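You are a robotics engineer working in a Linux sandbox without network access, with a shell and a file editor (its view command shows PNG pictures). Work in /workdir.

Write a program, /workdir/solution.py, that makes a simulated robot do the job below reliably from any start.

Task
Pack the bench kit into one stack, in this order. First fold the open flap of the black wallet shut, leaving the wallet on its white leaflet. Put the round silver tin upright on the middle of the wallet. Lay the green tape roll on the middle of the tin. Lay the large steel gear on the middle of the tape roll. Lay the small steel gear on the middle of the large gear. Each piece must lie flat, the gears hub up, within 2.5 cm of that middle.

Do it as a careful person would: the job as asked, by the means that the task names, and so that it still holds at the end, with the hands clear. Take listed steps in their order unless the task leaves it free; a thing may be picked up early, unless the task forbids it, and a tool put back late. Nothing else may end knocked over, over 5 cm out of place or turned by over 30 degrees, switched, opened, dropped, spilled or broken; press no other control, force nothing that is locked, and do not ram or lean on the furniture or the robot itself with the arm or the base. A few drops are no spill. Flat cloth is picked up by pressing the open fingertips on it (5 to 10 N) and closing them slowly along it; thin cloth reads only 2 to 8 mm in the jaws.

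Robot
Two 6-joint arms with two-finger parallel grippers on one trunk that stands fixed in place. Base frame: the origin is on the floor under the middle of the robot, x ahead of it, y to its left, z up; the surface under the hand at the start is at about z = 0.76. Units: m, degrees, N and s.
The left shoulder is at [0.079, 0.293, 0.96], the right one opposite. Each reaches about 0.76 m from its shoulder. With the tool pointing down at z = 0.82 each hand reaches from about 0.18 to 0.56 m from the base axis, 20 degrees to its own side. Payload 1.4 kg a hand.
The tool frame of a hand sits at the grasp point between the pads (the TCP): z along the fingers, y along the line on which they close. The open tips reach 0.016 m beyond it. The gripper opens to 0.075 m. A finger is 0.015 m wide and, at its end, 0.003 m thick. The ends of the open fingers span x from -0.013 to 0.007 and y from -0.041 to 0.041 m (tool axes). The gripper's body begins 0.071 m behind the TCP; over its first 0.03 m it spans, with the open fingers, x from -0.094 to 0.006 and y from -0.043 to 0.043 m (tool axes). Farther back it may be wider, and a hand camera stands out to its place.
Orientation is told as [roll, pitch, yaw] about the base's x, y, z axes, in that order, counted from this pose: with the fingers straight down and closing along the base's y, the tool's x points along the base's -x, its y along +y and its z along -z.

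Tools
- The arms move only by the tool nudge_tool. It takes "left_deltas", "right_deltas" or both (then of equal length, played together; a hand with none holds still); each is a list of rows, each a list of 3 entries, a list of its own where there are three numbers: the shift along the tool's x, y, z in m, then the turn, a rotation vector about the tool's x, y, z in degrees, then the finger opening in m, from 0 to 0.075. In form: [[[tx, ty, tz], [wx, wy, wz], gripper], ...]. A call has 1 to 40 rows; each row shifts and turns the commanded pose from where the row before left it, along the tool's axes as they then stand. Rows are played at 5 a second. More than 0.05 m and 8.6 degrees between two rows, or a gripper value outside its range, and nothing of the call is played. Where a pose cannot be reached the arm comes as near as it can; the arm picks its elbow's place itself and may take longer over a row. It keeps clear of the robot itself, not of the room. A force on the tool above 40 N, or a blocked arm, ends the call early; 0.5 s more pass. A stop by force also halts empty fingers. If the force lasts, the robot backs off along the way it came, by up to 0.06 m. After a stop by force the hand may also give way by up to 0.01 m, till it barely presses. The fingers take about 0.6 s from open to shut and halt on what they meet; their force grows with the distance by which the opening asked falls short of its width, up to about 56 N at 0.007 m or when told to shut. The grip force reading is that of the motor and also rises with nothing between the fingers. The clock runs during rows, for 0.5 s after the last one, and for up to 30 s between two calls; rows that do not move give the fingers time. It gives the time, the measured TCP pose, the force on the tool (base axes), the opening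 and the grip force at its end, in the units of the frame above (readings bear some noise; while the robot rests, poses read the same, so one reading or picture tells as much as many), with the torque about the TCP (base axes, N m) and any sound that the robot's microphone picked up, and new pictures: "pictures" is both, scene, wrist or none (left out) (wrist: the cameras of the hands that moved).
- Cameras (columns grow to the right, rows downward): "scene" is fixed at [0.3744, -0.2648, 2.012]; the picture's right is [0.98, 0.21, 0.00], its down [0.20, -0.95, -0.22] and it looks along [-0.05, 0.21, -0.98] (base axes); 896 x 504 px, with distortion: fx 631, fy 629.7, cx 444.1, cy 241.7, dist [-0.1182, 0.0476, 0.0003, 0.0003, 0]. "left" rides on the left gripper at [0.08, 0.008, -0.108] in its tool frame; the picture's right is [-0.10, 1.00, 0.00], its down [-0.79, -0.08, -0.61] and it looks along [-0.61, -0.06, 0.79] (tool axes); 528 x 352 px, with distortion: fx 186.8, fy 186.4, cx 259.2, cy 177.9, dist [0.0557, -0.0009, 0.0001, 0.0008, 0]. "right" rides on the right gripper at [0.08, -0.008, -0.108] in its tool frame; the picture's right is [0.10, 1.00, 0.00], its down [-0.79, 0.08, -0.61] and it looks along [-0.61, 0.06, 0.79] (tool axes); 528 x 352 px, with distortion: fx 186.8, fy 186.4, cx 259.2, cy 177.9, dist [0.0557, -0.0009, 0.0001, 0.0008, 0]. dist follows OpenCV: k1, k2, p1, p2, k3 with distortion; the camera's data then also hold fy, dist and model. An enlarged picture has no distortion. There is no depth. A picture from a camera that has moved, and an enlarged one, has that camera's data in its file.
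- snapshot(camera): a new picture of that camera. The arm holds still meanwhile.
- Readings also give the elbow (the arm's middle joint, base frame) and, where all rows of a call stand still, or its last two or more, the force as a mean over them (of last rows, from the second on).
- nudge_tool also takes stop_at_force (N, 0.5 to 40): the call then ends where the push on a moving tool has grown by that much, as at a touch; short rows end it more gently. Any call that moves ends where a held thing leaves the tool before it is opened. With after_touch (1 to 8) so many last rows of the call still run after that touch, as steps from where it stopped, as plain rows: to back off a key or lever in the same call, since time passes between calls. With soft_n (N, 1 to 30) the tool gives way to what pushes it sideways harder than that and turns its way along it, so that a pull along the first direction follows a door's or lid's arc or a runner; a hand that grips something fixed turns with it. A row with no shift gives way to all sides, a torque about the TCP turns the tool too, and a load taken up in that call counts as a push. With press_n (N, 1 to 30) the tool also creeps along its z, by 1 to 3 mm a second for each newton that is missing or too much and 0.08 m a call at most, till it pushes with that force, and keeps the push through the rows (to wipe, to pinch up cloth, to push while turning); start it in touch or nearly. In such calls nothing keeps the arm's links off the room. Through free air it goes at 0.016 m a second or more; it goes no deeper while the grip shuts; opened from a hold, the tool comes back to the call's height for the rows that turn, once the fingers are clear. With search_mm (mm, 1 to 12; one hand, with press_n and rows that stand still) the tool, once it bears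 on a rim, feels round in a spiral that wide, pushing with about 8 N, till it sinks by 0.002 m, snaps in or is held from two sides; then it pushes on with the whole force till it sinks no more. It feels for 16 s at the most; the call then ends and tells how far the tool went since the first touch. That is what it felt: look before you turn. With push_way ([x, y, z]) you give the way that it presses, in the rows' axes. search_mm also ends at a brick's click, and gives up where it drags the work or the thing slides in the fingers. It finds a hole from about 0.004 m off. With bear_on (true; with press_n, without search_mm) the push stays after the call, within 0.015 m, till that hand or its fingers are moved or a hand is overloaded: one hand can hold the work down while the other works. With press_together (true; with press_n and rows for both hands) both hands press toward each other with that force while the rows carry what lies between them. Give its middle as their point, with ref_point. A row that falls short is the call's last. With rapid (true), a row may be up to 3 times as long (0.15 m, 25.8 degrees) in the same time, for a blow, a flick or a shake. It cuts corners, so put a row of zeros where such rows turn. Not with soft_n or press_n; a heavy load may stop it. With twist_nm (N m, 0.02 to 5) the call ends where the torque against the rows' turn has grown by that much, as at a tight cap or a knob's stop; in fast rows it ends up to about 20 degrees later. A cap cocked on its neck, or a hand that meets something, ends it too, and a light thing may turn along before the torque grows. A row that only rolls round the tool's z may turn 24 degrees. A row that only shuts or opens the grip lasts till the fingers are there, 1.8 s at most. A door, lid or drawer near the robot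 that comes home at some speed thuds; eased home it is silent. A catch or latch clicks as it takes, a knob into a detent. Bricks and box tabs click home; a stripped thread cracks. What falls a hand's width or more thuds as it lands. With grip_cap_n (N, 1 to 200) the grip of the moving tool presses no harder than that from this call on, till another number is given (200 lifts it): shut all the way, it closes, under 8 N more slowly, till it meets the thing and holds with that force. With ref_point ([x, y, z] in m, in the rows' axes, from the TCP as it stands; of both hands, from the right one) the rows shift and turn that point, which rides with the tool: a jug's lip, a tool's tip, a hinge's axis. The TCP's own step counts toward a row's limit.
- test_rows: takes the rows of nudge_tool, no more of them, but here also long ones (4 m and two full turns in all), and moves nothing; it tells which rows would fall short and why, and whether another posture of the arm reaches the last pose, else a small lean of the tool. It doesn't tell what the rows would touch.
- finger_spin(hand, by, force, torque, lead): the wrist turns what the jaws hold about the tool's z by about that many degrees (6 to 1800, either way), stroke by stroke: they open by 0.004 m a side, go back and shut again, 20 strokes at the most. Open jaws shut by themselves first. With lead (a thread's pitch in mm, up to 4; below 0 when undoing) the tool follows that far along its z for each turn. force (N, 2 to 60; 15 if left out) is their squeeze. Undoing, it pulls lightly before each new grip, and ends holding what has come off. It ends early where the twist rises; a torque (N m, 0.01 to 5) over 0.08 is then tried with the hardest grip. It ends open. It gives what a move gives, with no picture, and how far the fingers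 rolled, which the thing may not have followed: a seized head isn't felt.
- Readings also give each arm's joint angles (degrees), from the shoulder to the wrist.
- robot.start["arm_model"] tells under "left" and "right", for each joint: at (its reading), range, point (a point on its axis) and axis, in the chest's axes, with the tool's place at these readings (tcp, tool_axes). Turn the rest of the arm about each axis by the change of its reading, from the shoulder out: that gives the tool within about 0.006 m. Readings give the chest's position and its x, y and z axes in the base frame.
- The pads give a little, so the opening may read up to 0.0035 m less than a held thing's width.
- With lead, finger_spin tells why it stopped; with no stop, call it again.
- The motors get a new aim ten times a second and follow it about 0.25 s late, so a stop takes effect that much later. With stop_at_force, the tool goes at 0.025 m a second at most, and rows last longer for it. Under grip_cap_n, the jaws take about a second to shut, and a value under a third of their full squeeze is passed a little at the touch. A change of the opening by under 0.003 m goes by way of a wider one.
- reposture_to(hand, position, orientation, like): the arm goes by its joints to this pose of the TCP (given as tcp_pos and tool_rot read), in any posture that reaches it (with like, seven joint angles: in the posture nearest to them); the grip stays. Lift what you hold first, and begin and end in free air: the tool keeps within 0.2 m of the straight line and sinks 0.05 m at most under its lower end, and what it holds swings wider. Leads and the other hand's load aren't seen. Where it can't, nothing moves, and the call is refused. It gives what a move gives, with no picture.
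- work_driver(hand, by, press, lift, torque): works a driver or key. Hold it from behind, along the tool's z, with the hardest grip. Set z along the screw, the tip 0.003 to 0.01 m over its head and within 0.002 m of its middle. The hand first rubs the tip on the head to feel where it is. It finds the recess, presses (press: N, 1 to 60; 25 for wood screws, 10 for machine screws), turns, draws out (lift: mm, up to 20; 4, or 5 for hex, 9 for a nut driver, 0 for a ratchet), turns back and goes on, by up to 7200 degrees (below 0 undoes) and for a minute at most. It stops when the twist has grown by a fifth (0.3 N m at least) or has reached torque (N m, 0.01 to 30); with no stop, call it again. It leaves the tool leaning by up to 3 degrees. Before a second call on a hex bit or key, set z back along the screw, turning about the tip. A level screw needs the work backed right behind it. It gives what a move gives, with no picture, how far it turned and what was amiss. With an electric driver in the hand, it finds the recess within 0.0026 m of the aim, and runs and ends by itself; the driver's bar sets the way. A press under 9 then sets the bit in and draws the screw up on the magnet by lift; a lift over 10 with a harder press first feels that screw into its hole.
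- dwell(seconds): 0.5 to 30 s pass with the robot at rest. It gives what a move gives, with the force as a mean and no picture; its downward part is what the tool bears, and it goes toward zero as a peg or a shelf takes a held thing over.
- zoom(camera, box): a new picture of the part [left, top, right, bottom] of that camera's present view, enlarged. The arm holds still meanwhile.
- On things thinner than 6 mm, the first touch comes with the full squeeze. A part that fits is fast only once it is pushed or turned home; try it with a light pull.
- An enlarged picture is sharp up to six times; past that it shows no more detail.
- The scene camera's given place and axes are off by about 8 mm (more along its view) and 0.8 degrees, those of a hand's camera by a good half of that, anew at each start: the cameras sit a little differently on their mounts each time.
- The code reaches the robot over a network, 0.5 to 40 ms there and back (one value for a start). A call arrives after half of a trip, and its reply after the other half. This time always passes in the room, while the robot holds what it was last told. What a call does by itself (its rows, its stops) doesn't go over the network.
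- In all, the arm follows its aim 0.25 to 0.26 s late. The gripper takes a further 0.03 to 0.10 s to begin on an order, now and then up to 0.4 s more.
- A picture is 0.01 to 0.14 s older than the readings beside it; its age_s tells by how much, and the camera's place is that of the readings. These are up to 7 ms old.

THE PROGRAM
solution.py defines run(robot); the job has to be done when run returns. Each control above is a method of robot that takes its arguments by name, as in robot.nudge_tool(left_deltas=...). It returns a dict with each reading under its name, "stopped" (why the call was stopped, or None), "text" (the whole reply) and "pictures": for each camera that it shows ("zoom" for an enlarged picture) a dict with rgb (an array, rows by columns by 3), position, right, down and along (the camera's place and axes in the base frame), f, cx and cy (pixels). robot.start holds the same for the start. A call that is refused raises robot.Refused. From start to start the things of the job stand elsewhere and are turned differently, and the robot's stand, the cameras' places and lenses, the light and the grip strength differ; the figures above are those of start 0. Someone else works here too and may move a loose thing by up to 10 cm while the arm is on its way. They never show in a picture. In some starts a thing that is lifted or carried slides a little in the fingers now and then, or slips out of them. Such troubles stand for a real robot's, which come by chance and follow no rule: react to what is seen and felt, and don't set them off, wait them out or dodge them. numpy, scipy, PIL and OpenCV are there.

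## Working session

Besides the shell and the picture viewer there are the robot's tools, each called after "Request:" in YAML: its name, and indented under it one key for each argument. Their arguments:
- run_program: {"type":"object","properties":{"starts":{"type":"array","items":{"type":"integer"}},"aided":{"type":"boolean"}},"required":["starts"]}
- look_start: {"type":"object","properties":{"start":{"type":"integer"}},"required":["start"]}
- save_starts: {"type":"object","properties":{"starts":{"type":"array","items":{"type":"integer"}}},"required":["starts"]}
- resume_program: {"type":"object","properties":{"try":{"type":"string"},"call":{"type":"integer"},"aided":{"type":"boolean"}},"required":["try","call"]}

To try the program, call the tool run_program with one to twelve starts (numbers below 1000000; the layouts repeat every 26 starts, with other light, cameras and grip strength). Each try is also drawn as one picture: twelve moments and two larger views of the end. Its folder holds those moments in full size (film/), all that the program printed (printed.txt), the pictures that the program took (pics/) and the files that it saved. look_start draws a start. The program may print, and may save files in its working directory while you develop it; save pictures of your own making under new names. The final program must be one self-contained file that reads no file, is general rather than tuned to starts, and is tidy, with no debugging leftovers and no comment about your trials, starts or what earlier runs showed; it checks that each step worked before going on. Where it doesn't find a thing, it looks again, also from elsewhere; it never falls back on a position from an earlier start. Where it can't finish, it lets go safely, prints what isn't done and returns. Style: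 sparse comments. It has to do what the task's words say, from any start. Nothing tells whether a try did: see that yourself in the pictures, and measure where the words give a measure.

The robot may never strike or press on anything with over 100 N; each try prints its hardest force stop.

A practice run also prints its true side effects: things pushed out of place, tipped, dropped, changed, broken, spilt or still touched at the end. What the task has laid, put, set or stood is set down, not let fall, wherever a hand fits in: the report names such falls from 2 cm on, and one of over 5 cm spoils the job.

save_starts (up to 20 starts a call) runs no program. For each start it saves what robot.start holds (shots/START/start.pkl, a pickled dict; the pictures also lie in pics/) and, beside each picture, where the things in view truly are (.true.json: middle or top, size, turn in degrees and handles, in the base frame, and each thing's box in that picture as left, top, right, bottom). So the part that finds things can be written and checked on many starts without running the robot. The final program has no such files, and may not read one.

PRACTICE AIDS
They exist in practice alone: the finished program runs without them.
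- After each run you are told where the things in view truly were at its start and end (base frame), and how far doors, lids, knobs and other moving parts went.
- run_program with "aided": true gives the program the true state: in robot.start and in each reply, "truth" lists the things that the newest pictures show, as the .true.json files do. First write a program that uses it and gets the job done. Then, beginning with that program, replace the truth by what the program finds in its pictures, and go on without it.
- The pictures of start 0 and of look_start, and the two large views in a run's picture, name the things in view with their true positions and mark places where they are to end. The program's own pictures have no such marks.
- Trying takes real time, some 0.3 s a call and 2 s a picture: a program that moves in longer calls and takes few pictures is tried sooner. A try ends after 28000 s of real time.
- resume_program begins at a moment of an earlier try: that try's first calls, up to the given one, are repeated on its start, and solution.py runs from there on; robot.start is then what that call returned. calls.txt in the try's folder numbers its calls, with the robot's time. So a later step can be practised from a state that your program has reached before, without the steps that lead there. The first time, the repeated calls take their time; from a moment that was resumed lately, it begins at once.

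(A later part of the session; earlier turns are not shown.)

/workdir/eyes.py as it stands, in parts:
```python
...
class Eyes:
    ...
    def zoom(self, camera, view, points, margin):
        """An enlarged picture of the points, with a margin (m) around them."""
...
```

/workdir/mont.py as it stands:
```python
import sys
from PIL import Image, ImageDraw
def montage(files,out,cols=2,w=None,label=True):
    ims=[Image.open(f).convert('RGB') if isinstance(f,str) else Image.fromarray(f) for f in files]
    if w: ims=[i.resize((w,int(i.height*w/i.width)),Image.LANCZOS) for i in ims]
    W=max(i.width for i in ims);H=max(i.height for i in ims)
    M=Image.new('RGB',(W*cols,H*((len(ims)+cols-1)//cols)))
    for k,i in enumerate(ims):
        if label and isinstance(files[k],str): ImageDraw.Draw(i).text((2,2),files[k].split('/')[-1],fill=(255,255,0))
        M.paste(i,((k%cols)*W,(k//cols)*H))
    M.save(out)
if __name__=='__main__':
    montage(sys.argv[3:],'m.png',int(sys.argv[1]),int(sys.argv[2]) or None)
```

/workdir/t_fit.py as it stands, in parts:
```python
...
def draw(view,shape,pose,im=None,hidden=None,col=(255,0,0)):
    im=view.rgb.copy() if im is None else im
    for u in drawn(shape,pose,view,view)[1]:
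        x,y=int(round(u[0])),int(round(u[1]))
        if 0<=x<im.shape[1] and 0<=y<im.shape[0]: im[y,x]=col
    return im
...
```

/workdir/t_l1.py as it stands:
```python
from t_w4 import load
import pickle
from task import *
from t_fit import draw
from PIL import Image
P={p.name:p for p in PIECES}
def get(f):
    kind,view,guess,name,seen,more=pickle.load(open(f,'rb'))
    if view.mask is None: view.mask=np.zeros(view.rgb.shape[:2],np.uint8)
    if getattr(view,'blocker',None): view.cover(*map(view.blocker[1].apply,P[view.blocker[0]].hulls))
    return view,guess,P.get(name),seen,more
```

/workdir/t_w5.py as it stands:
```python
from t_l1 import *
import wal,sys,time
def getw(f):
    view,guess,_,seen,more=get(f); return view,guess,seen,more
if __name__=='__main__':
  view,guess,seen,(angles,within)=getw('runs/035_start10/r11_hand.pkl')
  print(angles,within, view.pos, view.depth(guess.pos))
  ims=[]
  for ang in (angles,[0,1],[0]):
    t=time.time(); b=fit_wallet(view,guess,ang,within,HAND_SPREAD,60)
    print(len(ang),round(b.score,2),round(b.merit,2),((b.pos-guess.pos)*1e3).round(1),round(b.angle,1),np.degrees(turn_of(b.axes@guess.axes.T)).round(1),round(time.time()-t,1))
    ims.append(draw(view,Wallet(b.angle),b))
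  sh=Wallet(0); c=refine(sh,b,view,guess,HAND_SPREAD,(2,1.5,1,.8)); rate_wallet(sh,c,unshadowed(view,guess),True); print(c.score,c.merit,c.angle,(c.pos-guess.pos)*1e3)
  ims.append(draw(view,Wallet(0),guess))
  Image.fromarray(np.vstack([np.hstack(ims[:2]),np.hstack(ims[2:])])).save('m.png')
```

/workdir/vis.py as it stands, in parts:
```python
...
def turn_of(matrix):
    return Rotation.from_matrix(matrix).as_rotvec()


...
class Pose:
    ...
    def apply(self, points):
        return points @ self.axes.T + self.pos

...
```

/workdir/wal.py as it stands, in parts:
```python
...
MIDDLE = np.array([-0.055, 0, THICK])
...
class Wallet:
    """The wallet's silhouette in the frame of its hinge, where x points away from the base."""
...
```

```bash
cd /workdir && cat arm.py
```

```text
from vis import *

DOWN = np.diag([-1.0, 1.0, -1.0])
OPEN = 0.075
CLEAR = TABLE + 0.235
PARK = np.radians([-70, 5, 92, 62, 90, 0])
STICK = np.radians([0.2, 0, 0.34, 0.2, 0.22, 0.18])
CREEP = 0.1


class Failed(Exception):
    """A step did not work out."""


def tool_axes(heading, tilt, spin=0.0):
    """Fingers pointing down, leaned by tilt toward the heading, then spun about themselves (degrees)."""
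    return Rotation.from_euler("ZYZ", [heading, -tilt, spin], degrees=True).as_matrix() @ DOWN


def moved(pose, by):
    return Pose(pose.pos + by, pose.axes)


def cross(a, b):
    return np.array([a[1] * b[2] - a[2] * b[1], a[2] * b[0] - a[0] * b[2], a[0] * b[1] - a[1] * b[0]])


def angle_about(axis, a, b):
    return np.arctan2(axis @ cross(a, b), a @ b - (a @ axis) * (b @ axis))


def finger_points(side, width, step=0.004):
    points = []
    for z in np.arange(0.016, -0.067, -step):
        thick = np.interp(z, [-0.054, -0.014, 0.016], [0.026, 0.006, 0.0025])
        back = np.interp(z, [-0.052, -0.039, -0.012, 0.016], [-0.095, -0.06, -0.03, -0.004])
        for x in np.linspace(0.0065, back, 2 + int((0.0065 - back) / (2 * step))):
            points += [[x, side * (width / 2 + t), z] for t in (0, thick)]
    return np.array(points)


def box_points(low, high, step=0.025):
    grid = [np.linspace(a, b, 2 + int((b - a) / step)) for a, b in zip(low, high)]
    return np.stack(np.meshgrid(*grid), -1).reshape(-1, 3)


BODY = np.vstack([box_points([-0.095, -0.043, -0.086], [0.006, 0.043, -0.066]),
                  box_points([-0.074, -0.029, -0.21], [-0.016, 0.029, -0.1], 0.03),
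                  box_points([-0.01, 0, -0.125], [0.06, 0, -0.125])[::4],
                  box_points([0.071, -0.022, -0.138], [0.101, 0.022, -0.108], 0.05)])


def hand_points(width):
    return np.vstack([finger_points(-1, width, 0.008), finger_points(1, width, 0.008), BODY])


HULL = hand_points(OPEN)


class Chain:
    """Kinematics of an arm with a swivel, three parallel joints and a wrist of two crossing ones."""

    def __init__(self, start, side):
        model = start["arm_model"][side]
        chest = Pose(start["chest position"], np.array(start["chest axes"]).T)
        used = [i for i, axis in enumerate(model["axis"]) if np.linalg.norm(axis) > 0.5]
        self.zero = np.radians(model["at"])[used]
        self.low, self.high = np.radians(model["range"])[used].T
        points = chest.apply(np.array(model["point"])[used])
        axes = unit(np.array(model["axis"])[used] @ chest.axes.T)
        axes[1:4] = pitch = unit(axes[1] - axes[0] * (axes[0] @ axes[1]))
        axes[4] = unit(axes[4] - pitch * (pitch @ axes[4]))
        axes[5] = unit(axes[5] - axes[4] * (axes[4] @ axes[5]))
        points[4:] = points[5] + axes[5] * (axes[5] @ (points[4] - points[5]))
        self.points, self.axes = points - np.outer((points - points[0]) @ pitch, pitch), axes
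        tool = chest @ Pose(model["tcp"], np.array(model["tool_axes"]).T)
        self.tool = Pose(tool.pos, Rotation.from_matrix(tool.axes).as_matrix())

    def links(self, q):
        frames = [Pose([0, 0, 0])]
        for axis, point, angle in zip(self.axes, self.points, q - self.zero):
            spin = turn(axis * angle)
            frames.append(frames[-1] @ Pose(point - spin @ point, spin))
        return frames[1:]

    def forward(self, q):
        return self.links(q)[-1] @ self.tool

    def forearm(self, pose):
        """Points along the underside of the forearm and wrist."""
        frames = self.links(self.solve(pose)[0])
        elbow, cuff, wrist = (frames[i].apply(self.points[i]) for i in (2, 3, 4))
        line = np.vstack([np.linspace(elbow, cuff, 14), np.linspace(cuff, wrist, 5)]) - 0.03 * UP
        return np.vstack([line + side * frames[0].axes @ self.axes[1] for side in (-0.03, 0, 0.03)])

    def solve(self, pose):
        """Joint angles for a pose, and the room left there (degrees to a limit, or mm of reach)."""
        foot, shoulder, elbow, cuff, wrist, _ = self.points
        swivel, pitch, _, _, yaw, roll = self.axes
        goal = pose.apply(self.tool.local(wrist)) - foot
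        first = angle_about(swivel, wrist - foot, goal)
        back = turn(-first * swivel)
        rest = back @ pose.axes @ self.tool.axes.T
        total = angle_about(pitch, cross(pitch, roll), cross(pitch, rest @ roll))
        rest = turn(-total * pitch) @ rest
        fifth = angle_about(yaw, roll, rest @ roll)
        sixth = angle_about(roll, yaw, turn(-fifth * yaw) @ rest @ yaw)
        span = back @ goal + foot + turn(total * pitch) @ (cuff - wrist) - shoulder
        upper, lower = elbow - shoulder, cuff - elbow
        a, b, c = (np.sqrt(v @ v) for v in (upper, lower, span))
        bend = angle_about(pitch, upper, lower)
        third = np.sign(bend) * np.arccos(np.clip((c * c - a * a - b * b) / (2 * a * b), -1, 0.998)) - bend
        second = angle_about(pitch, upper + turn(third * pitch) @ lower, span)
        q = self.zero + [first, second, third, total - second - third, fifth, sixth]
        q = (q + np.pi) % (2 * np.pi) - np.pi
        return q, min(np.degrees(np.minimum(q - self.low, self.high - q).min()), 700 * (a + b - c))

    def margin(self, *poses):
        return min(self.solve(pose)[1] for pose in poses)

    def sticking(self, q):
        """How far each joint's aim has to lead before it slips; for the shoulder that grows with the reach."""
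        wrist = self.forward(q).apply(self.tool.local(self.points[4]))
        return STICK + [0, 0.035 * np.hypot(*(wrist - self.points[1])[:2]), 0, 0, 0, 0]


class Arm:
    def __init__(self, robot, side):
        self.robot, self.side, self.outward = robot, side, 1 if side == "left" else -1
        self.chain = Chain(robot.start, side)
        self.read(robot.start)
        self.aim, self.bias, self.axes, self.opening = self.q.copy(), np.zeros(3), self.pose.axes, OPEN
        self.mount, self.camera, self.lens = Pose([0, 0, 0]), None, None
        self.drift, self.other = np.zeros(3), None

    def read(self, reply):
        side = self.side
        axes = Rotation.from_euler("xyz", reply[side + "_tool_rot"], degrees=True).as_matrix() @ DOWN
        self.pose = Pose(reply[side + "_tcp_pos"], axes)
        self.q = self.chain.solve(self.pose)[0]
        self.width, self.joints = reply[side + "_gripper_width"], reply[side + "_joint angles"]
        self.force = np.array(reply[side + "_force"])  #D

    @property
    def here(self):
        """The tool's measured place, with the attitude that it was last given."""
        return Pose(self.pose.pos, self.axes)

    def heading(self, point):
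        way = point - self.chain.points[0]
        return np.degrees(np.arctan2(way[1], way[0]))

    def rows(self, path):
        poses = [self.chain.forward(q) for q in (self.aim, *path)]
        steps = [a.inverse() @ b for a, b in zip(poses, poses[1:])]
        rows = [[step.pos.tolist(), np.degrees(turn_of(step.axes)).tolist(), float(self.opening)] for step in steps]
        return {self.side + "_deltas": rows}

    def play(self, path, **options):
        """Send one row for each set of joint angles."""
        path = np.clip(path, self.chain.low + 0.02, self.chain.high - 0.02)
        for first in range(0, len(path), 40):
            part = path[first:first + 40]
            try:
                reply = self.robot.nudge_tool(**self.rows(part), **options)
            except self.robot.Refused as error:
                raise Failed(f"the {self.side} arm refused a move: {error}") from error
            self.read(reply)
            self.aim = part[-1]
            odd = [l for l in reply["text"].splitlines() if not l.startswith(("left_", "right_", "time", "chest", "stops so far")) and "allow a turn" not in l]  #D
            if odd: print("         TEXT", *odd)  #D
            behind_aim = np.linalg.norm(self.chain.forward(self.aim).pos - self.pose.pos)
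            if reply["stopped"] or "out of reach" in reply["text"] or behind_aim > 0.05:
                print("STOP", reply["time"], self.width)  #D
                self.other.read(reply)
                for arm in (self, self.other):
                    arm.reset(arm.q)
                raise Failed(f"the {self.side} arm did not get through ({reply['stopped'] or 'held back'})")

    def reset(self, q):
        """Give a pose outright, since a stop leaves the robot's own aim unknown for both arms."""
        pose = self.chain.forward(q)
        angles = Rotation.from_matrix(pose.axes @ DOWN).as_euler("xyz", degrees=True)
        self.aim, self.axes, self.bias = q.copy(), pose.axes, np.zeros(3)
        with suppress(self.robot.Refused):
            self.read(self.robot.reposture_to(hand=self.side, position=pose.pos.tolist(),
                                              orientation=angles.tolist(), like=list(self.joints)))

    def reaches(self, *poses):
        """Whether the arm can travel to the first pose and on through the others without meeting the robot."""
        goals = [self.chain.solve(pose)[0] for pose in poses]
        with suppress(self.robot.Refused):
            return "fall short" not in self.robot.test_rows(**self.rows(self.way_to(goals[0]) + goals[1:]))["text"]
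        return True

    def between(self, goals, step=0.04):
        """Joint angles in short enough steps from the present aim through the goals."""
        path, q = [], self.aim
        for goal in goals:
            poses = [self.chain.forward(q + (goal - q) * t) for t in np.linspace(0, 1, 5)]
            moves = [a.inverse() @ b for a, b in zip(poses, poses[1:])]
            size = max(max(np.linalg.norm(m.pos) / step, np.linalg.norm(turn_of(m.axes)) / 0.13) for m in moves)
            count = max(1, int(np.ceil(4 * size)))
            path += [q + (goal - q) * (i + 1) / count for i in range(count)]
            q = goal
        return path

    def move(self, *poses, step=0.02, free=True, firm=False):
        """Straight lines through the poses, with the aim ahead by what the joints' friction takes up.

        What a free move misses by is made up for in the following ones. In a firm move, a joint
        that already trails by more than its friction explains keeps that lead.
        """
        path, last, before = [], self.pose, self.q
        offset = self.chain.solve(moved(last, self.bias))[0] - before
        most = self.chain.sticking(before) + 0.02 * firm
        lead = np.clip(self.aim - before - offset, -most, most)
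        kept = lead * firm
        for pose in poses:
            spin = turn_of(pose.axes @ last.axes.T)
            count = int(np.ceil(max(np.linalg.norm(pose.pos - last.pos) / step, np.linalg.norm(spin) / 0.1, 1)))
            for t in np.arange(1, count + 1) / count:
                stop = Pose(last.pos + t * (pose.pos - last.pos), turn(t * spin) @ last.axes)
                q, room = self.chain.solve(stop)
                if room < -4:
                    raise Failed(f"out of the {self.side} arm's reach")
                most = self.chain.sticking(q)
                ahead = np.clip(lead + (1 / CREEP - 1) * (q - before), np.minimum(-most, kept), np.maximum(most, kept))
                if abs(ahead - lead)[1] > 0.006:
                    path.append(before + offset + ahead)
                offset = self.chain.solve(moved(stop, self.bias))[0] - q
                path.append(q + offset + ahead)
                before, lead = q, ahead
            last = pose
        self.play(self.between(path))
        self.axes = self.axes if firm else last.axes
        if free:
            self.bias = np.clip(self.bias + 0.35 * np.clip(last.pos - self.pose.pos, -0.006, 0.006), -0.008, 0.008)
        print("         nudge" if firm else "         move", np.round((self.pose.pos - last.pos) * 1e3, 1), np.round(self.bias * 1e3, 1), "" if free else "c", "lag", np.round(np.degrees(self.aim - self.q)[:4], 2), "lead", np.round(np.degrees(lead)[:4], 2), "room %.0f" % room)  #D

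    def shift(self, by, **options):
        self.move(moved(self.here, by), **options)

    def nudge(self, pos, free=True, step=0.0045):
        """A short, slow correction that leaves the attitude as it is."""
        self.move(Pose(pos, self.pose.axes), step=step, free=free, firm=True)

    def settle(self, pos, level=0.001, height=0.002, tries=3):
        """Go to a place, correcting until the soft joints have brought the tool there."""
        for _ in range(tries):
            miss = pos - self.pose.pos
            if np.hypot(*miss[:2]) < level and abs(miss[2]) < height:
                break
            self.nudge(pos)

    def follow(self, pose):
        """One short, slow step that may push something light."""
        self.move(pose, step=0.007, free=False)
        if np.linalg.norm(pose.pos - self.pose.pos) > 0.016:
            raise Failed(f"something is in the way of the {self.side} hand")

    def lower(self, pos, beyond=0.0, step=0.0045):
        """Sink to a place and that far beyond it; True if something stalls the tool on the way."""
        short = 0.0
        trace = []  #D
        for _ in range(20):
            height = self.pose.pos[2]
            gap = height - pos[2]
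            if gap + beyond < 0.0015:
                break
            sink = min(gap - 0.008, 0.02) if gap > 0.013 else min(gap + beyond, max(gap, 0.005))
            if short > 0.003:
                sink = min(sink, 0.004)
                self.press(sink)
            else:
                self.nudge(np.r_[pos[:2], height - sink], gap > 0.013, step)
            sunk = height - self.pose.pos[2]
            short = max(short + sink - sunk, 0) if sunk < 0.7 * sink else 0.0
            trace.append("%.1f(%.1f)" % ((self.pose.pos[2] - pos[2]) * 1e3, (sink - sunk) * 1e3))  #D
            if short > 0.009 and sunk < 0.4 * sink:
                print("      stall", *trace, np.round((self.pose.pos - pos)[:2] * 1e3, 1))  #D
                return True
        print("      lower", *trace, np.round((self.pose.pos - pos)[:2] * 1e3, 1))  #D
        return False

    def press(self, depth):
        """Take up the joints' friction and sink the aim in the way that makes a blocked tool push straight down."""
        height = self.chain.forward(self.aim).pos[2]
        slope = np.array([self.chain.forward(self.aim + 1e-4 * e).pos[2] - height for e in np.eye(6)]) / 1e-4
        most = self.chain.sticking(self.q) * (np.abs(slope) > 0.05)
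        slack = -np.sign(slope) * most - np.clip(self.aim - self.q, -most, most)
        self.play([self.aim + slack - depth * slope / (slope @ slope)])

    def grip(self, opening, **options):
        self.opening = float(np.clip(opening, 0, OPEN))
        self.play([self.aim] * 2, **options)

    def drawn_in(self, pose):
        """The pose, moved toward or away from the shoulder as far as the reach demands."""
        inward = unit((self.chain.points[0] - pose.pos) * [1, 1, 0])
        poses = [moved(pose, back * inward) for back in (0, 0.01, 0.02, 0.04, 0.07, 0.1, -0.03, -0.06)]
        return max(poses, key=lambda p: min(self.chain.margin(p), 4))

    def raised(self, q):
        """The joint angles with the shoulder drawn back until the whole hand is clear of the bench's things."""
        while self.chain.forward(q).apply(HULL)[:, 2].min() < CLEAR and q[1] > self.chain.low[1] + 0.1:
            q = q - [0, 0.02, 0, 0, 0, 0]
        return q

    def back_off(self):
        """Lift the fingers off whatever they touch and draw them back along themselves."""
        if self.pose.pos[2] < TABLE + 0.14:
            lifted = self.drawn_in(moved(self.here, 0.025 * UP))
            with suppress(Failed):
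                self.move(lifted, self.drawn_in(moved(lifted, -0.06 * lifted.axes[:, 2])), free=False)

    def way_to(self, q):
        """Rise, cross high above the bench, drawn in if the way round is long, and sink to joint angles."""
        wide = abs(q[0] - self.aim[0]) > 0.7
        stops = [self.raised(self.aim), *(np.r_[a[0], PARK[1:]] for a in (self.aim, q) if wide), self.raised(q)]
        way = [self.raised(a + t * (b - a)) for a, b in zip(stops, stops[1:])
               for t in np.linspace(0, 1, 2 + int(np.abs(b - a).max() / 0.4))[1:]]
        return [stops[0], *way, q]

    def swing(self, q):
        self.play(self.between(self.way_to(q)))
        self.axes = self.chain.forward(q).axes

    @property
    def parked(self):
        return np.abs(self.aim - PARK).max() < 0.01

    def park(self):
        if not self.parked:
            self.swing(PARK)

    def withdraw(self):
        """Park, first swinging away from the other arm while rising."""
        lifted = self.drawn_in(moved(self.here, 0.025 * UP))
        self.move(lifted, free=False)
        self.play(self.between([self.raised(self.aim - [0.3, 0, 0, 0, 0, 0])]))
        self.park()

    def travel(self, pose):
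        """Go to a pose from anywhere; the way down is made in short steps, to notice a touch."""
        if self.chain.margin(pose) < 0:
            raise Failed(f"out of the {self.side} arm's reach")
        if self.parked:
            self.reset(PARK)
        above = self.chain.solve(self.drawn_in(moved(pose, 0.05 * UP)))[0]
        high = self.raised(above)
        self.swing(high)
        count = max(0, 1 + int((self.pose.pos[2] - pose.pos[2] - 0.05) / 0.04))
        for stop in [self.chain.forward(q) for q in np.linspace(high, above, count + 1)[1:]] + [pose]:
            self.move(stop)
            if np.linalg.norm(stop.pos - self.pose.pos) > 0.015:
                self.move(stop, step=0.007, free=False)
            if np.linalg.norm(stop.pos - self.pose.pos) > 0.02:
                raise Failed(f"something is in the way of the {self.side} arm")

    def carry(self, pose):
        """Round the shoulder to a pose, all the way at its height or the present one, whichever is greater."""
        height = max(pose.pos[2], self.pose.pos[2])
        ends = [self.drawn_in(Pose([*p.pos[:2], height], p.axes)) for p in (self.here, pose)]
        first, last = (self.chain.solve(end)[0] for end in ends)
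        count = 2 + int(np.linalg.norm(ends[1].pos - ends[0].pos) / 0.08)
        way = [self.chain.forward(q) for q in np.linspace(first, last, count)]
        self.move(*(Pose([*p.pos[:2], height], p.axes) for p in way), pose)

    def upright(self, points):
        """The least leaning attitude in which the tool comfortably reaches all points."""
        choices = [tool_axes(self.heading(points[0]), tilt) for tilt in range(15, 58, 3)]
        return max(choices, key=lambda axes: min(self.chain.margin(*(Pose(p, axes) for p in points)), 20))
```

```bash
cd /workdir && grep -vE "^\s+(move|nudge|lower|stall)" runs/038_start145/log.txt | cut -c1-170 | sed -n '90,150p'; ls runs/038_start145/*.jpg | sed 's/.*\///' | head -40 | tr '\n' ' '
```

```text
wallet left -0.013 off [0. 0. 0.] angle 0.0 skew [-2.2  1.2  1.5]
see silver tin 0.833 off [0.5 0.2 1.3] lean [-1.1 -1.8]
wallet left 0.909 off [-1.9  4.7 13.6] angle 0.0 skew [-2.3  0.1  2. ]
drift left [ 12.4 -14.5   0. ]
place 11 miss [ 10.5  -6.7 -52.7] tip [3.4 1.7]
see silver tin 0.814 off [-1.3  0.4 -3. ] lean [3.6 2.5]
wallet left -0.007 off [-2.3  0.8 -0.7] angle 0.0 skew [-2.4  0.2  2.6]
FAILED the silver tin could not be lined up with the stack
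scene wallet 0.795 [0.626 0.046 0.771] yaw 74.7 angle 0.0
stacked? silver tin 0.349 [ -4.7 -15.5  -0. ]
found silver tin [0.492 0.211 0.758] 0.941
PLAN silver tin left 15.0 48 48
see silver tin 0.873 off [-15.3   8.4 -13.2] lean [1.1 1.8]
see silver tin 0.79 off [ 2.3 -3.4  0.8] lean [1.3 1.6]
at grip [ 0.439 -0.464 -0.622] [ 0.4  1.1 -0.5]
gripped 70.1
see silver tin 0.833 off [ 1.4 -0.1  1. ] lean [1.4 0.9]
wallet left 0.883 off [  6.3  -8.9 -21.9] angle 0.0 skew [-3.4 -2.1  0.3]
drift left [ 22.  -28.8   0. ]
place 0 miss [ 38.  -31.  -63.3] tip [2.  1.2]
see silver tin 0.867 off [ 2.1 -1.   0.7] lean [3.7 2.2]
wallet left 0.747 off [-2.4  0.  -0.2] angle 0.0 skew [-3.5 -2.1  0.8]
see silver tin 0.848 off [-2.1  1.3 -1.7] lean [ 0.968 -0.702]
wallet left 0.913 off [-4.  15.3 21. ] angle 0.0 skew [-1.6  2.6 -0.2]
drift left [ 15.3 -15.4   0. ]
place 1 miss [ 22.6  -3.7 -34.5] tip [ 0.6 -1.9]
see silver tin 0.826 off [0.846 0.036 0.716] lean [ 2.6 -0.6]
wallet left 0.06 off [-0.197  0.281 -0.161] angle 0.0 skew [-1.6  2.6 -0.1]
see silver tin 0.782 off [-0.409 -0.378 -0.226] lean [0.884 0.029]
wallet left 0.834 off [ -6.5   2.3 -15.8] angle 0.0 skew [-4.1  1.  -2.4]
drift left [  8.7 -22.    0. ]
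place 2 miss [ 20.2 -21.5 -70.1] tip [ 3.3 -0.9]
see silver tin 0.889 off [-0.195 -0.14  -0.019] lean [5.1 1.1]
wallet left 0.765 off [0.681 0.162 0.027] angle 0.0 skew [-4.3  1.  -1.4]
see silver tin 0.837 off [-2.4  0.7  0.8] lean [1.4 1.4]
wallet left 0.852 off [ -0.4  12.  -13.5] angle 0.0 skew [-3.3 -0.4 -0.4]
drift left [  9.4 -15.5   0. ]
place 3 miss [ 29.   -9.7 -61.2] tip [ 1.8 -1. ]
see silver tin 0.888 off [ 1.  -0.5 -0.3] lean [4.3 2.1]
wallet left 0.861 off [-4.7 -2.2  0.3] angle 0.0 skew [-3.1 -0.4  0.1]
place 4 miss [ -2.9  -2.2 -11.5] tip [-1.2 -1.7]
see silver tin 0.889 off [ 3.1 -0.9 -0.4] lean [4.2 0.6]
wallet left 0.831 off [-1.2 -1.3  0.5] angle 0.0 skew [-3.1 -0.5  0.1]
place 5 miss [-9.3  1.3 -6.3] tip [-1.2 -0.2]
see silver tin 0.879 off [-3.9  1.   1.7] lean [2.9 1.7]
wallet left 0.909 off [-0.45  -0.272 -0.012] angle 0.0 skew [-3.  -0.5 -0.3]
place 6 miss [  4.7  -2.3 -16.4] tip [ 0.1 -1.1]
see silver tin 0.913 off [ 0.758 -0.422 -0.528] lean [3.  1.9]
wallet left 0.856 off [-0.96   0.362 -0.455] angle 0.0 skew [-2.9 -0.6 -0.5]
place 7 miss [-5.2  3.9 -7.6] tip [-0.  -1.3]
see silver tin 0.898 off [ 2.9 -0.7 -1.1] lean [ 2.2 -0.5]
wallet left 0.781 off [ 1.9  1.1 -0.1] angle 0.0 skew [-2.9 -0.6 -1. ]
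see silver tin 0.836 off [-0.579  0.326 -0.349] lean [ 0.5 -1.1]
wallet left 0.95 off [-6.1 10.8 -3.7] angle 0.0 skew [-2.6  0.3 -1.7]
drift left [ 4.3 -9.3  0. ]
place 8 miss [ 32.3 -15.1 -37.5] tip [2.1 0.9]
see silver tin 0.938 off [-1.6  0.3  0.9] lean [3.4 2.8]
wallet left 0.946 off [-5.   2.3 -2.2] angle 0.0 skew [-2.8  0.3 -0.9]
place 9 miss [ 3.4  1.7 -9.6] tip [-0.6 -3.1]
see silver tin 0.951 off [ 1.9 -0.5 -0.6] lean [3.8 2.7]
wallet left 0.89 off [ 1.6  0.8 -0.2] angle 0.0 skew [-2.9  0.3 -1. ]
d01_scene.jpg d02_hand.jpg d03_hand.jpg d04_hand.jpg d05_peekoutside.jpg d06_peekunder.jpg d07_peekleave.jpg d08_scene.jpg d09_hand.jpg d100_piece.jpg d101_piece.jpg d102_piece.jpg d103_piece.jpg d104_piece.jpg d105_piece.jpg d106_piece.jpg d107_scene.jpg d108_stack.jpg d109_piece.jpg d10_scene.jpg d110_piece.jpg d111_piece.jpg d112_piece.jpg d113_piece.jpg d114_piece.jpg d115_piece.jpg d116_piece.jpg d117_scene.jpg d118_stack.jpg d119_piece.jpg d11_hand.jpg d120_piece.jpg d121_piece.jpg d122_piece.jpg d123_piece.jpg d124_piece.jpg d125_piece.jpg d126_piece.jpg d127_scene.jpg d128_stack.jpg 
```

```bash
cd /workdir && R=runs/038_start145; python3 mont.py 3 600 $R/d10_scene.jpg $R/d11_hand.jpg $R/d12_scene.jpg $R/d16_hand.jpg $R/d18_hand.jpg $R/d20_hand.jpg $R/d22_hand.jpg $R/d24_hand.jpg $R/d26_hand.jpg
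```

```text
(no output)
```

View /workdir/m.png

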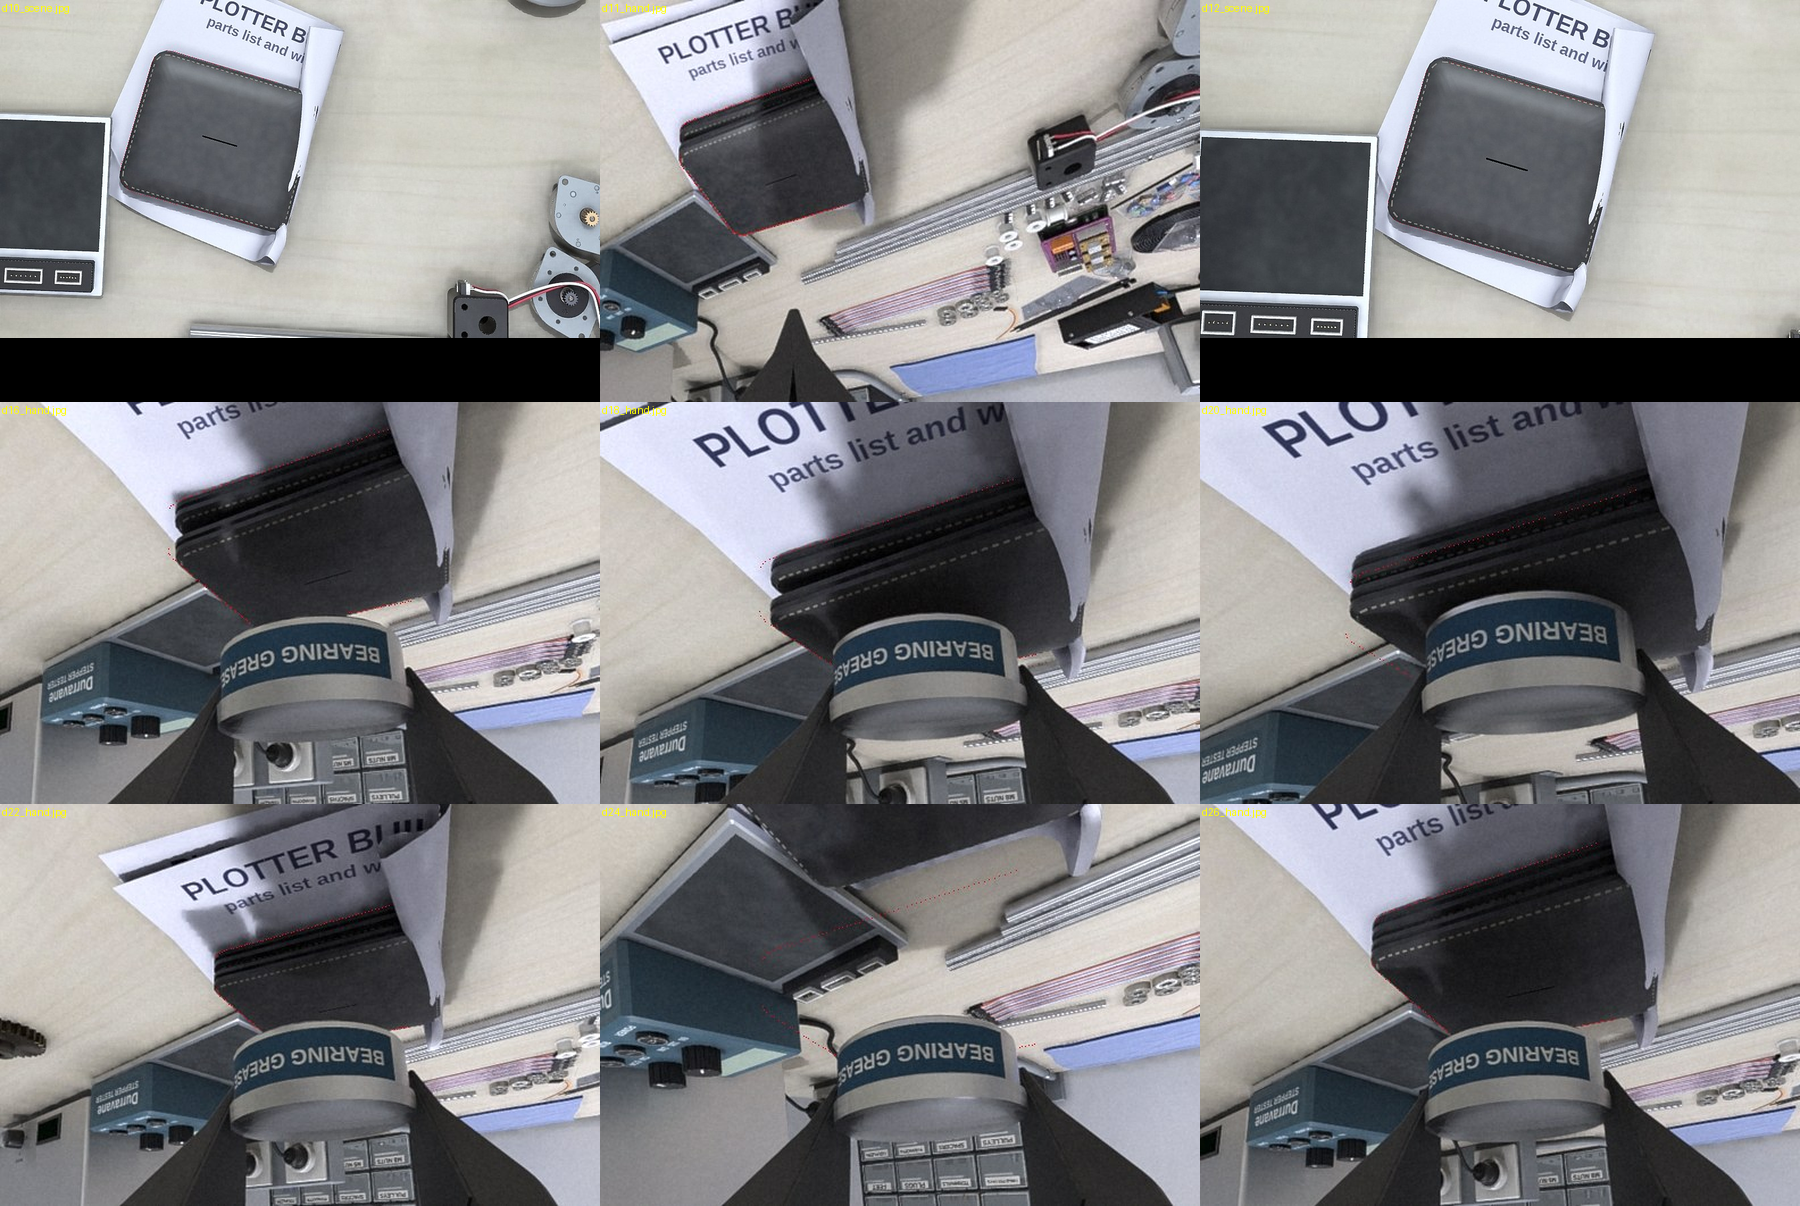

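```bash
cd /workdir && cat > t_w7.py <<'EOF'
from t_w5 import *
ims=[]
for k in (16,22,26,30):
  view,guess,seen,(angles,within)=getw(f'runs/038_start145/r{k}_hand.pkl')
  print(k,'cam',view.pos.round(3),'guess',guess.pos.round(3),'seen',seen.pos.round(3),'mid',seen.apply(MIDDLE).round(3),np.degrees(turn_of(seen.axes@guess.axes.T)).round(1), 'look', view.axes[:,2].round(2), view.f)
  ims.append(np.hstack([draw(view,Wallet(0),guess),draw(view,Wallet(0),seen)]))
Image.fromarray(np.vstack(ims[:3])).resize((1500,1500)).save('m.png')
EOF
python3 t_w7.py; grep -n -A14 "wallet left 0.664" runs/038_start145/log.txt | cut -c1-170;  grep -n -B22 "wallet left 0.664" runs/038_start145/log.txt | cut -c1-170
```

```text
16 cam [0.469 0.073 0.885] guess [0.624 0.039 0.771] seen [0.617 0.045 0.769] mid [ 0.603 -0.008  0.776] [ 2.6  2.2 -1. ] look [ 0.82 -0.54 -0.21] [334. 334.]
22 cam [0.47  0.073 0.903] guess [0.619 0.042 0.771] seen [0.652 0.028 0.792] mid [ 0.637 -0.026  0.799] [ 1.8 -1.3 -1.3] look [ 0.82 -0.54 -0.16] [316.7 316.7]
26 cam [0.496 0.057 0.895] guess [0.65  0.027 0.771] seen [0.641 0.034 0.792] mid [ 0.627 -0.02   0.799] [ 2.4 -1.6 -1. ] look [ 0.82 -0.54 -0.19] [316.7 316.7]
30 cam [0.488 0.061 0.905] guess [0.638 0.031 0.771] seen [0.648 0.031 0.804] mid [ 0.633 -0.022  0.811] [ 1.3 -2.1 -1.5] look [ 0.82 -0.54 -0.16] [319.5 319.5]
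116:wallet left 0.664 off [ 2.8 -0.8  0.7] angle 0.0 skew [-2.6 -2.3  1.2]
117-         move [ 3.8 -2.1 16.9] [ 4.4 -2.5  5.9]  lag [-0.19  0.94 -1.68  0.77] lead [-0.2  -1.01  0.34 -0.2 ] room 34
118-see silver tin 0.818 off [ 0.243  0.191 -0.048] lean [-1.6 -2.3]
119-wallet left 0.968 off [ 33.2 -14.5  20.6] angle 0.0 skew [-1.8  1.3  1.3]
120-drift left [ 22.1 -20.3   0. ]
121-place 2 miss [ 44.6 -23.3 -50.4] tip [3.3 1. ]
122-         move [-1.4  1.3 -2.6] [ 4.9 -2.9  6.8]  lag [ 0.19 -0.5  -1.84 -0.62] lead [ 0.2  -1.11  0.34 -0.2 ] room 4
123-see silver tin 0.829 off [-0.446  0.255  0.561] lean [ 1.2 -2.7]
124-wallet left 0.06 off [-0.202  0.021 -0.05 ] angle 0.0 skew [-1.8  1.3  1.4]
125-         move [ 0.2 -0.9  5.6] [ 4.8 -2.6  4.9]  lag [-0.33  0.33 -2.34  0.77] lead [-0.2  -1.08  0.34  0.2 ] room 11
126-see silver tin 0.799 off [-0.6 -0.5 -2.2] lean [-0.626 -0.533]
127-wallet left 0.972 off [-8.5  7.1 21. ] angle 0.0 skew [-2.4  1.6  1. ]
128-drift left [ 10.7 -15.6   0. ]
129-place 3 miss [  7.9  -4.  -37.5] tip [ 3.1 -1.1]
130-         move [  0.6  -0.5 -14. ] [ 4.6 -2.4  7. ]  lag [ 0.17 -1.15  1.29 -1.09] lead [ 0.2   0.95  0.34 -0.2 ] room 6
94-see silver tin 0.859 off [ 0.1 -2.2  1.1] lean [1.3 1.8]
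95-         nudge [ 1.9 -0.2 -0.7] [ 1. -0.  0.]  lag [ 0.17  0.51 -0.3  -0.67] lead [ 0.23  0.63 -0.34 -0.75] room 44
96-         nudge [ 1.4 -0.3 -0.4] [0.5 0.  0.1]  lag [ 0.25 -0.73  0.13 -0.19] lead [ 0.21 -0.63  0.34 -0.8 ] room 44
97-         nudge [ 1.2  1.5 -1.5] [ 0.1 -0.5  0.7]  lag [-0.06  0.26 -0.08  0.13] lead [-0.2   0.65 -0.34  0.2 ] room 47
98-         nudge [-1.3  0.3 -1.8] [ 0.6 -0.6  1.3]  lag [ 0.28 -0.93  0.08  0.55] lead [ 0.2  -0.65  0.34  0.2 ] room 47
99-         nudge [0.5 0.9 0.2] [ 0.4 -0.9  1.2]  lag [ 0.02  0.55 -0.57  0.65] lead [-0.2   0.67 -0.34  0.2 ] room 49
100-         nudge [-0.4 -0.4 -0.4] [ 0.5 -0.7  1.3]  lag [0.26 0.52 0.02 0.25] lead [ 0.2   0.69  0.3  -0.2 ] room 49
101-         nudge [-0.5  0.6  0.1] [ 0.7 -0.9  1.3]  lag [-0.01  0.65 -0.63  0.44] lead [-0.2   0.69 -0.34  0.2 ] room 52
102-at grip [-0.514  0.599  0.121] [-3.7  0.4  2.5]
103-gripped 70.4
104-         move [-5.5  1.5 -6.5] [ 2.6 -1.5  3.4]  lag [-0.08 -1.27 -0.96 -0.01] lead [-0.2  -0.69 -0.34  0.2 ] room 53
105-         move [-3.6  2.2 -7.6] [ 3.9 -2.2  5.5]  lag [ 0.25  0.52 -0.88 -0.86] lead [ 0.2   1.03 -0.34  0.2 ] room 30
106-see silver tin 0.815 off [0.36  0.196 0.73 ] lean [0.2 1. ]
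107-wallet left 0.91 off [-7.5  5.8 -2.3] angle 0.0 skew [-2.6 -2.2  1. ]
108-drift left [-8.5 -4.7 -0. ]
109-place 0 miss [ 16.4  -9.7 -46.3] tip [2.4 1.2]
110-         move [-2.6  1.2 -5.9] [ 4.8 -2.7  7.6]  lag [ 0.17  0.7  -0.64 -0.82] lead [ 0.2   1.08  0.34 -0.2 ] room 12
111-see silver tin 0.893 off [-0.265 -0.397 -0.433] lean [3.6 4.3]
112-wallet left 0.899 off [-0.3 -1.4  0.2] angle 0.0 skew [-2.6 -2.3  1.3]
113-place 1 miss [  3.1  -2.5 -10.4] tip [-1. -2.]
114-         nudge [-2.5  1.6 -6.7] [ 5.7 -3.2  8. ]  lag [ 0.16 -0.36  0.36 -1.64] lead [ 0.2   1.09 -0.34  0.2 ] room 7
115-see silver tin 0.926 off [ 0.8 -0.3  1.3] lean [4.8 6.2]
116:wallet left 0.664 off [ 2.8 -0.8  0.7] angle 0.0 skew [-2.6 -2.3  1.2]
```

View /workdir/m.png

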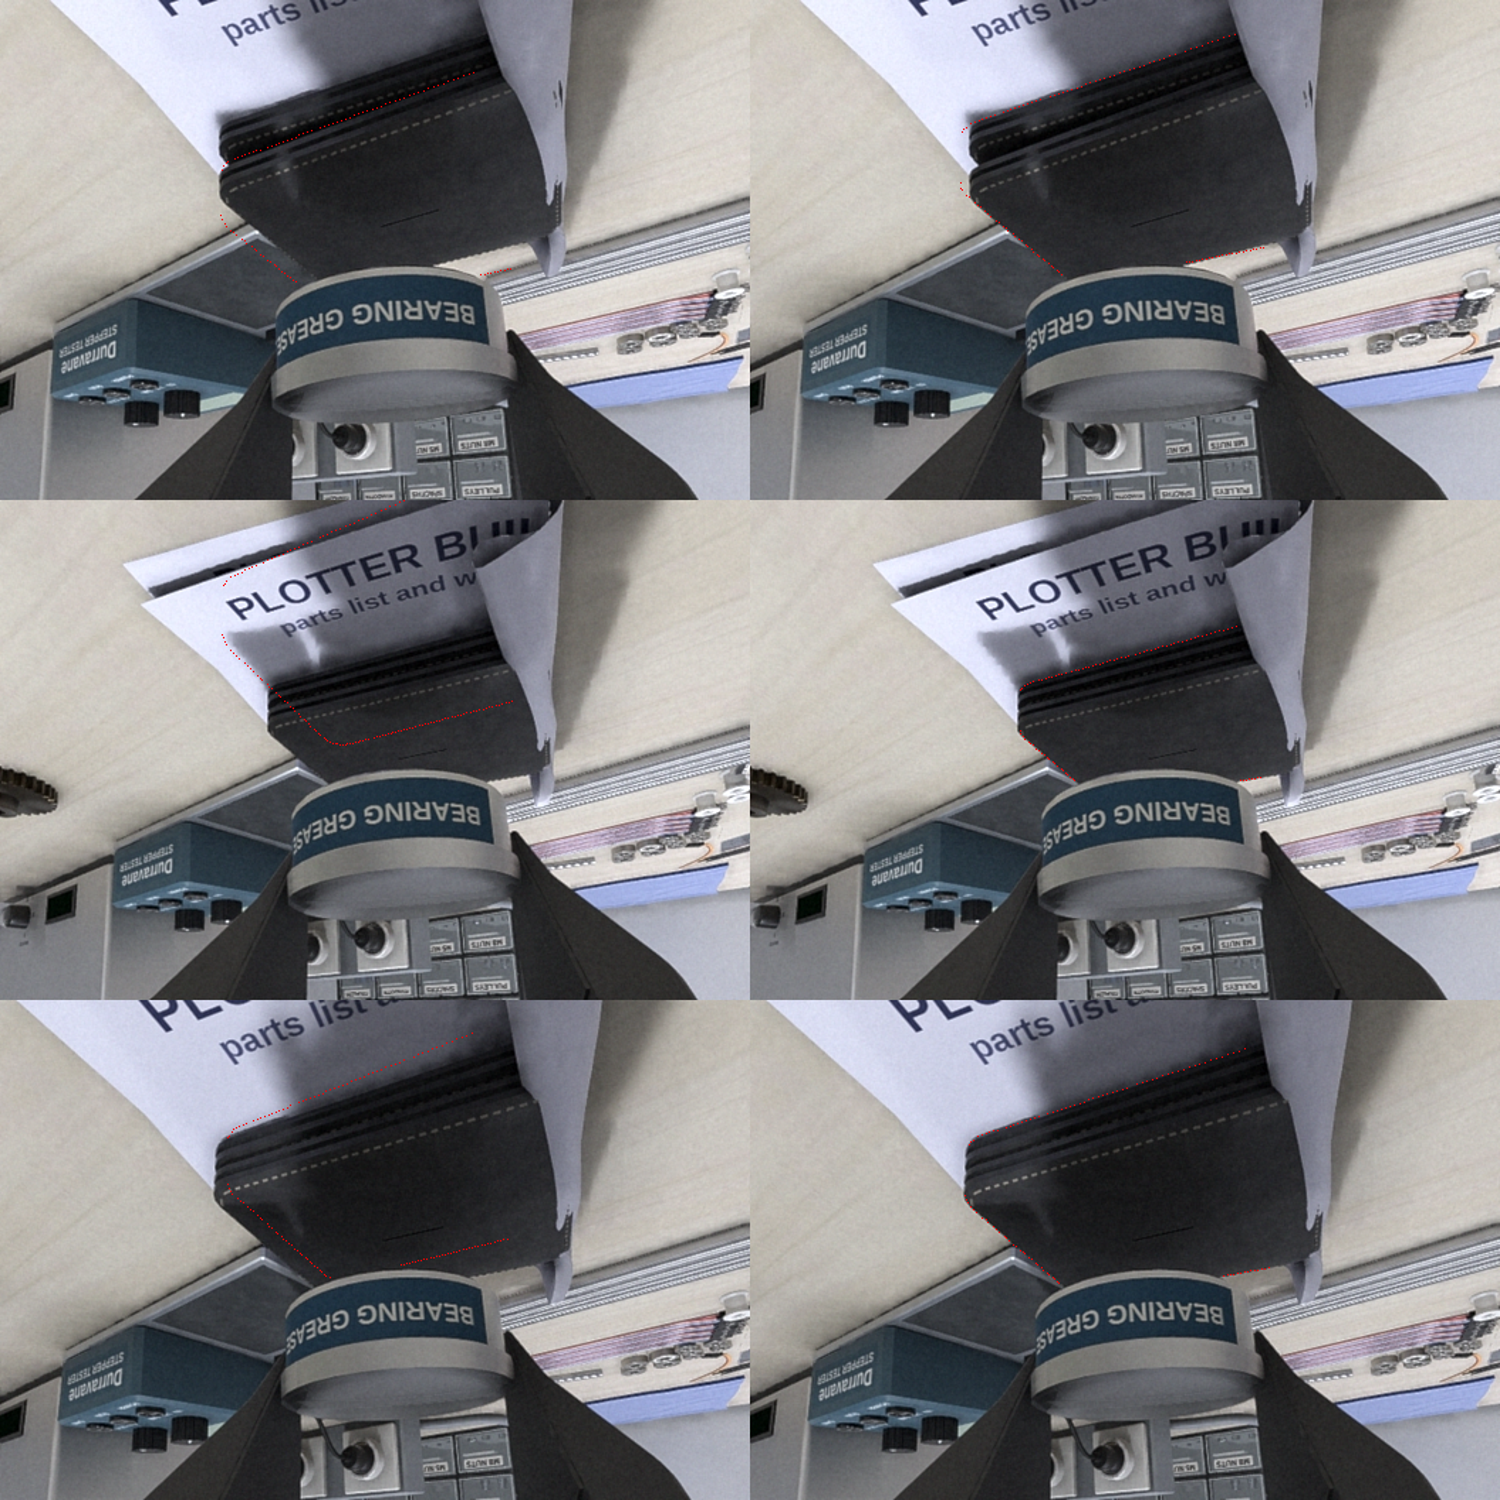

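```bash
cd /workdir && grep -n "zoom" runs/038_start145/calls.txt | sed -n '10,24p' | cut -c1-150; sed -n '92,112p' runs/038_start145/calls.txt | cut -c1-200
```

```text
74:74 125.4 s zoom
79:79 135.0 s zoom
98:98 164.2 s zoom
103:103 173.5 s zoom
106:106 183.7 s zoom
107:107 183.8 s zoom
115:115 195.7 s zoom
117:117 198.4 s zoom
128:128 212.8 s zoom
130:130 215.7 s zoom
132:132 217.5 s zoom
134:134 219.4 s zoom
136:136 223.2 s zoom
138:138 224.9 s zoom
140:140 228.2 s zoom
92 153.5 s nudge_tool
93 154.3 s nudge_tool
94 155.0 s nudge_tool
95 156.6 s nudge_tool
96 163.3 s nudge_tool
97 163.3 s snapshot
98 164.2 s zoom
99 165.6 s reposture_to
100 171.0 s nudge_tool
101 171.9 s nudge_tool
102 173.4 s nudge_tool
103 173.5 s zoom
104 183.4 s nudge_tool
105 183.4 s snapshot
106 183.7 s zoom
107 183.8 s zoom
108 184.7 s test_rows
109 185.4 s reposture_to
110 191.4 s nudge_tool
111 192.5 s nudge_tool
112 193.6 s nudge_tool
```

```bash
cd /workdir
cat > solution.py <<'EOF'
import time, numpy as np
def run(robot):
    s = robot.start
    print(s["time"], s["left_tcp_pos"], s["left_joint angles"])
    for i in range(24):
        r = robot.zoom(camera="left", box=[200, 100, 300, 170]) if i else robot.snapshot(camera="left")
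        p = list(r["pictures"].values())[0]
        if i < 2: print(list(r.keys()), list(p.keys()), r["text"][:600])
        print(r.get("time"), r.get("left_tcp_pos"), np.round(p["position"], 4), p.get("age_s"), r.get("left_joint angles"))
        time.sleep(0.03 if i < 16 else 0.3)
EOF
```

```text
(no output)
```

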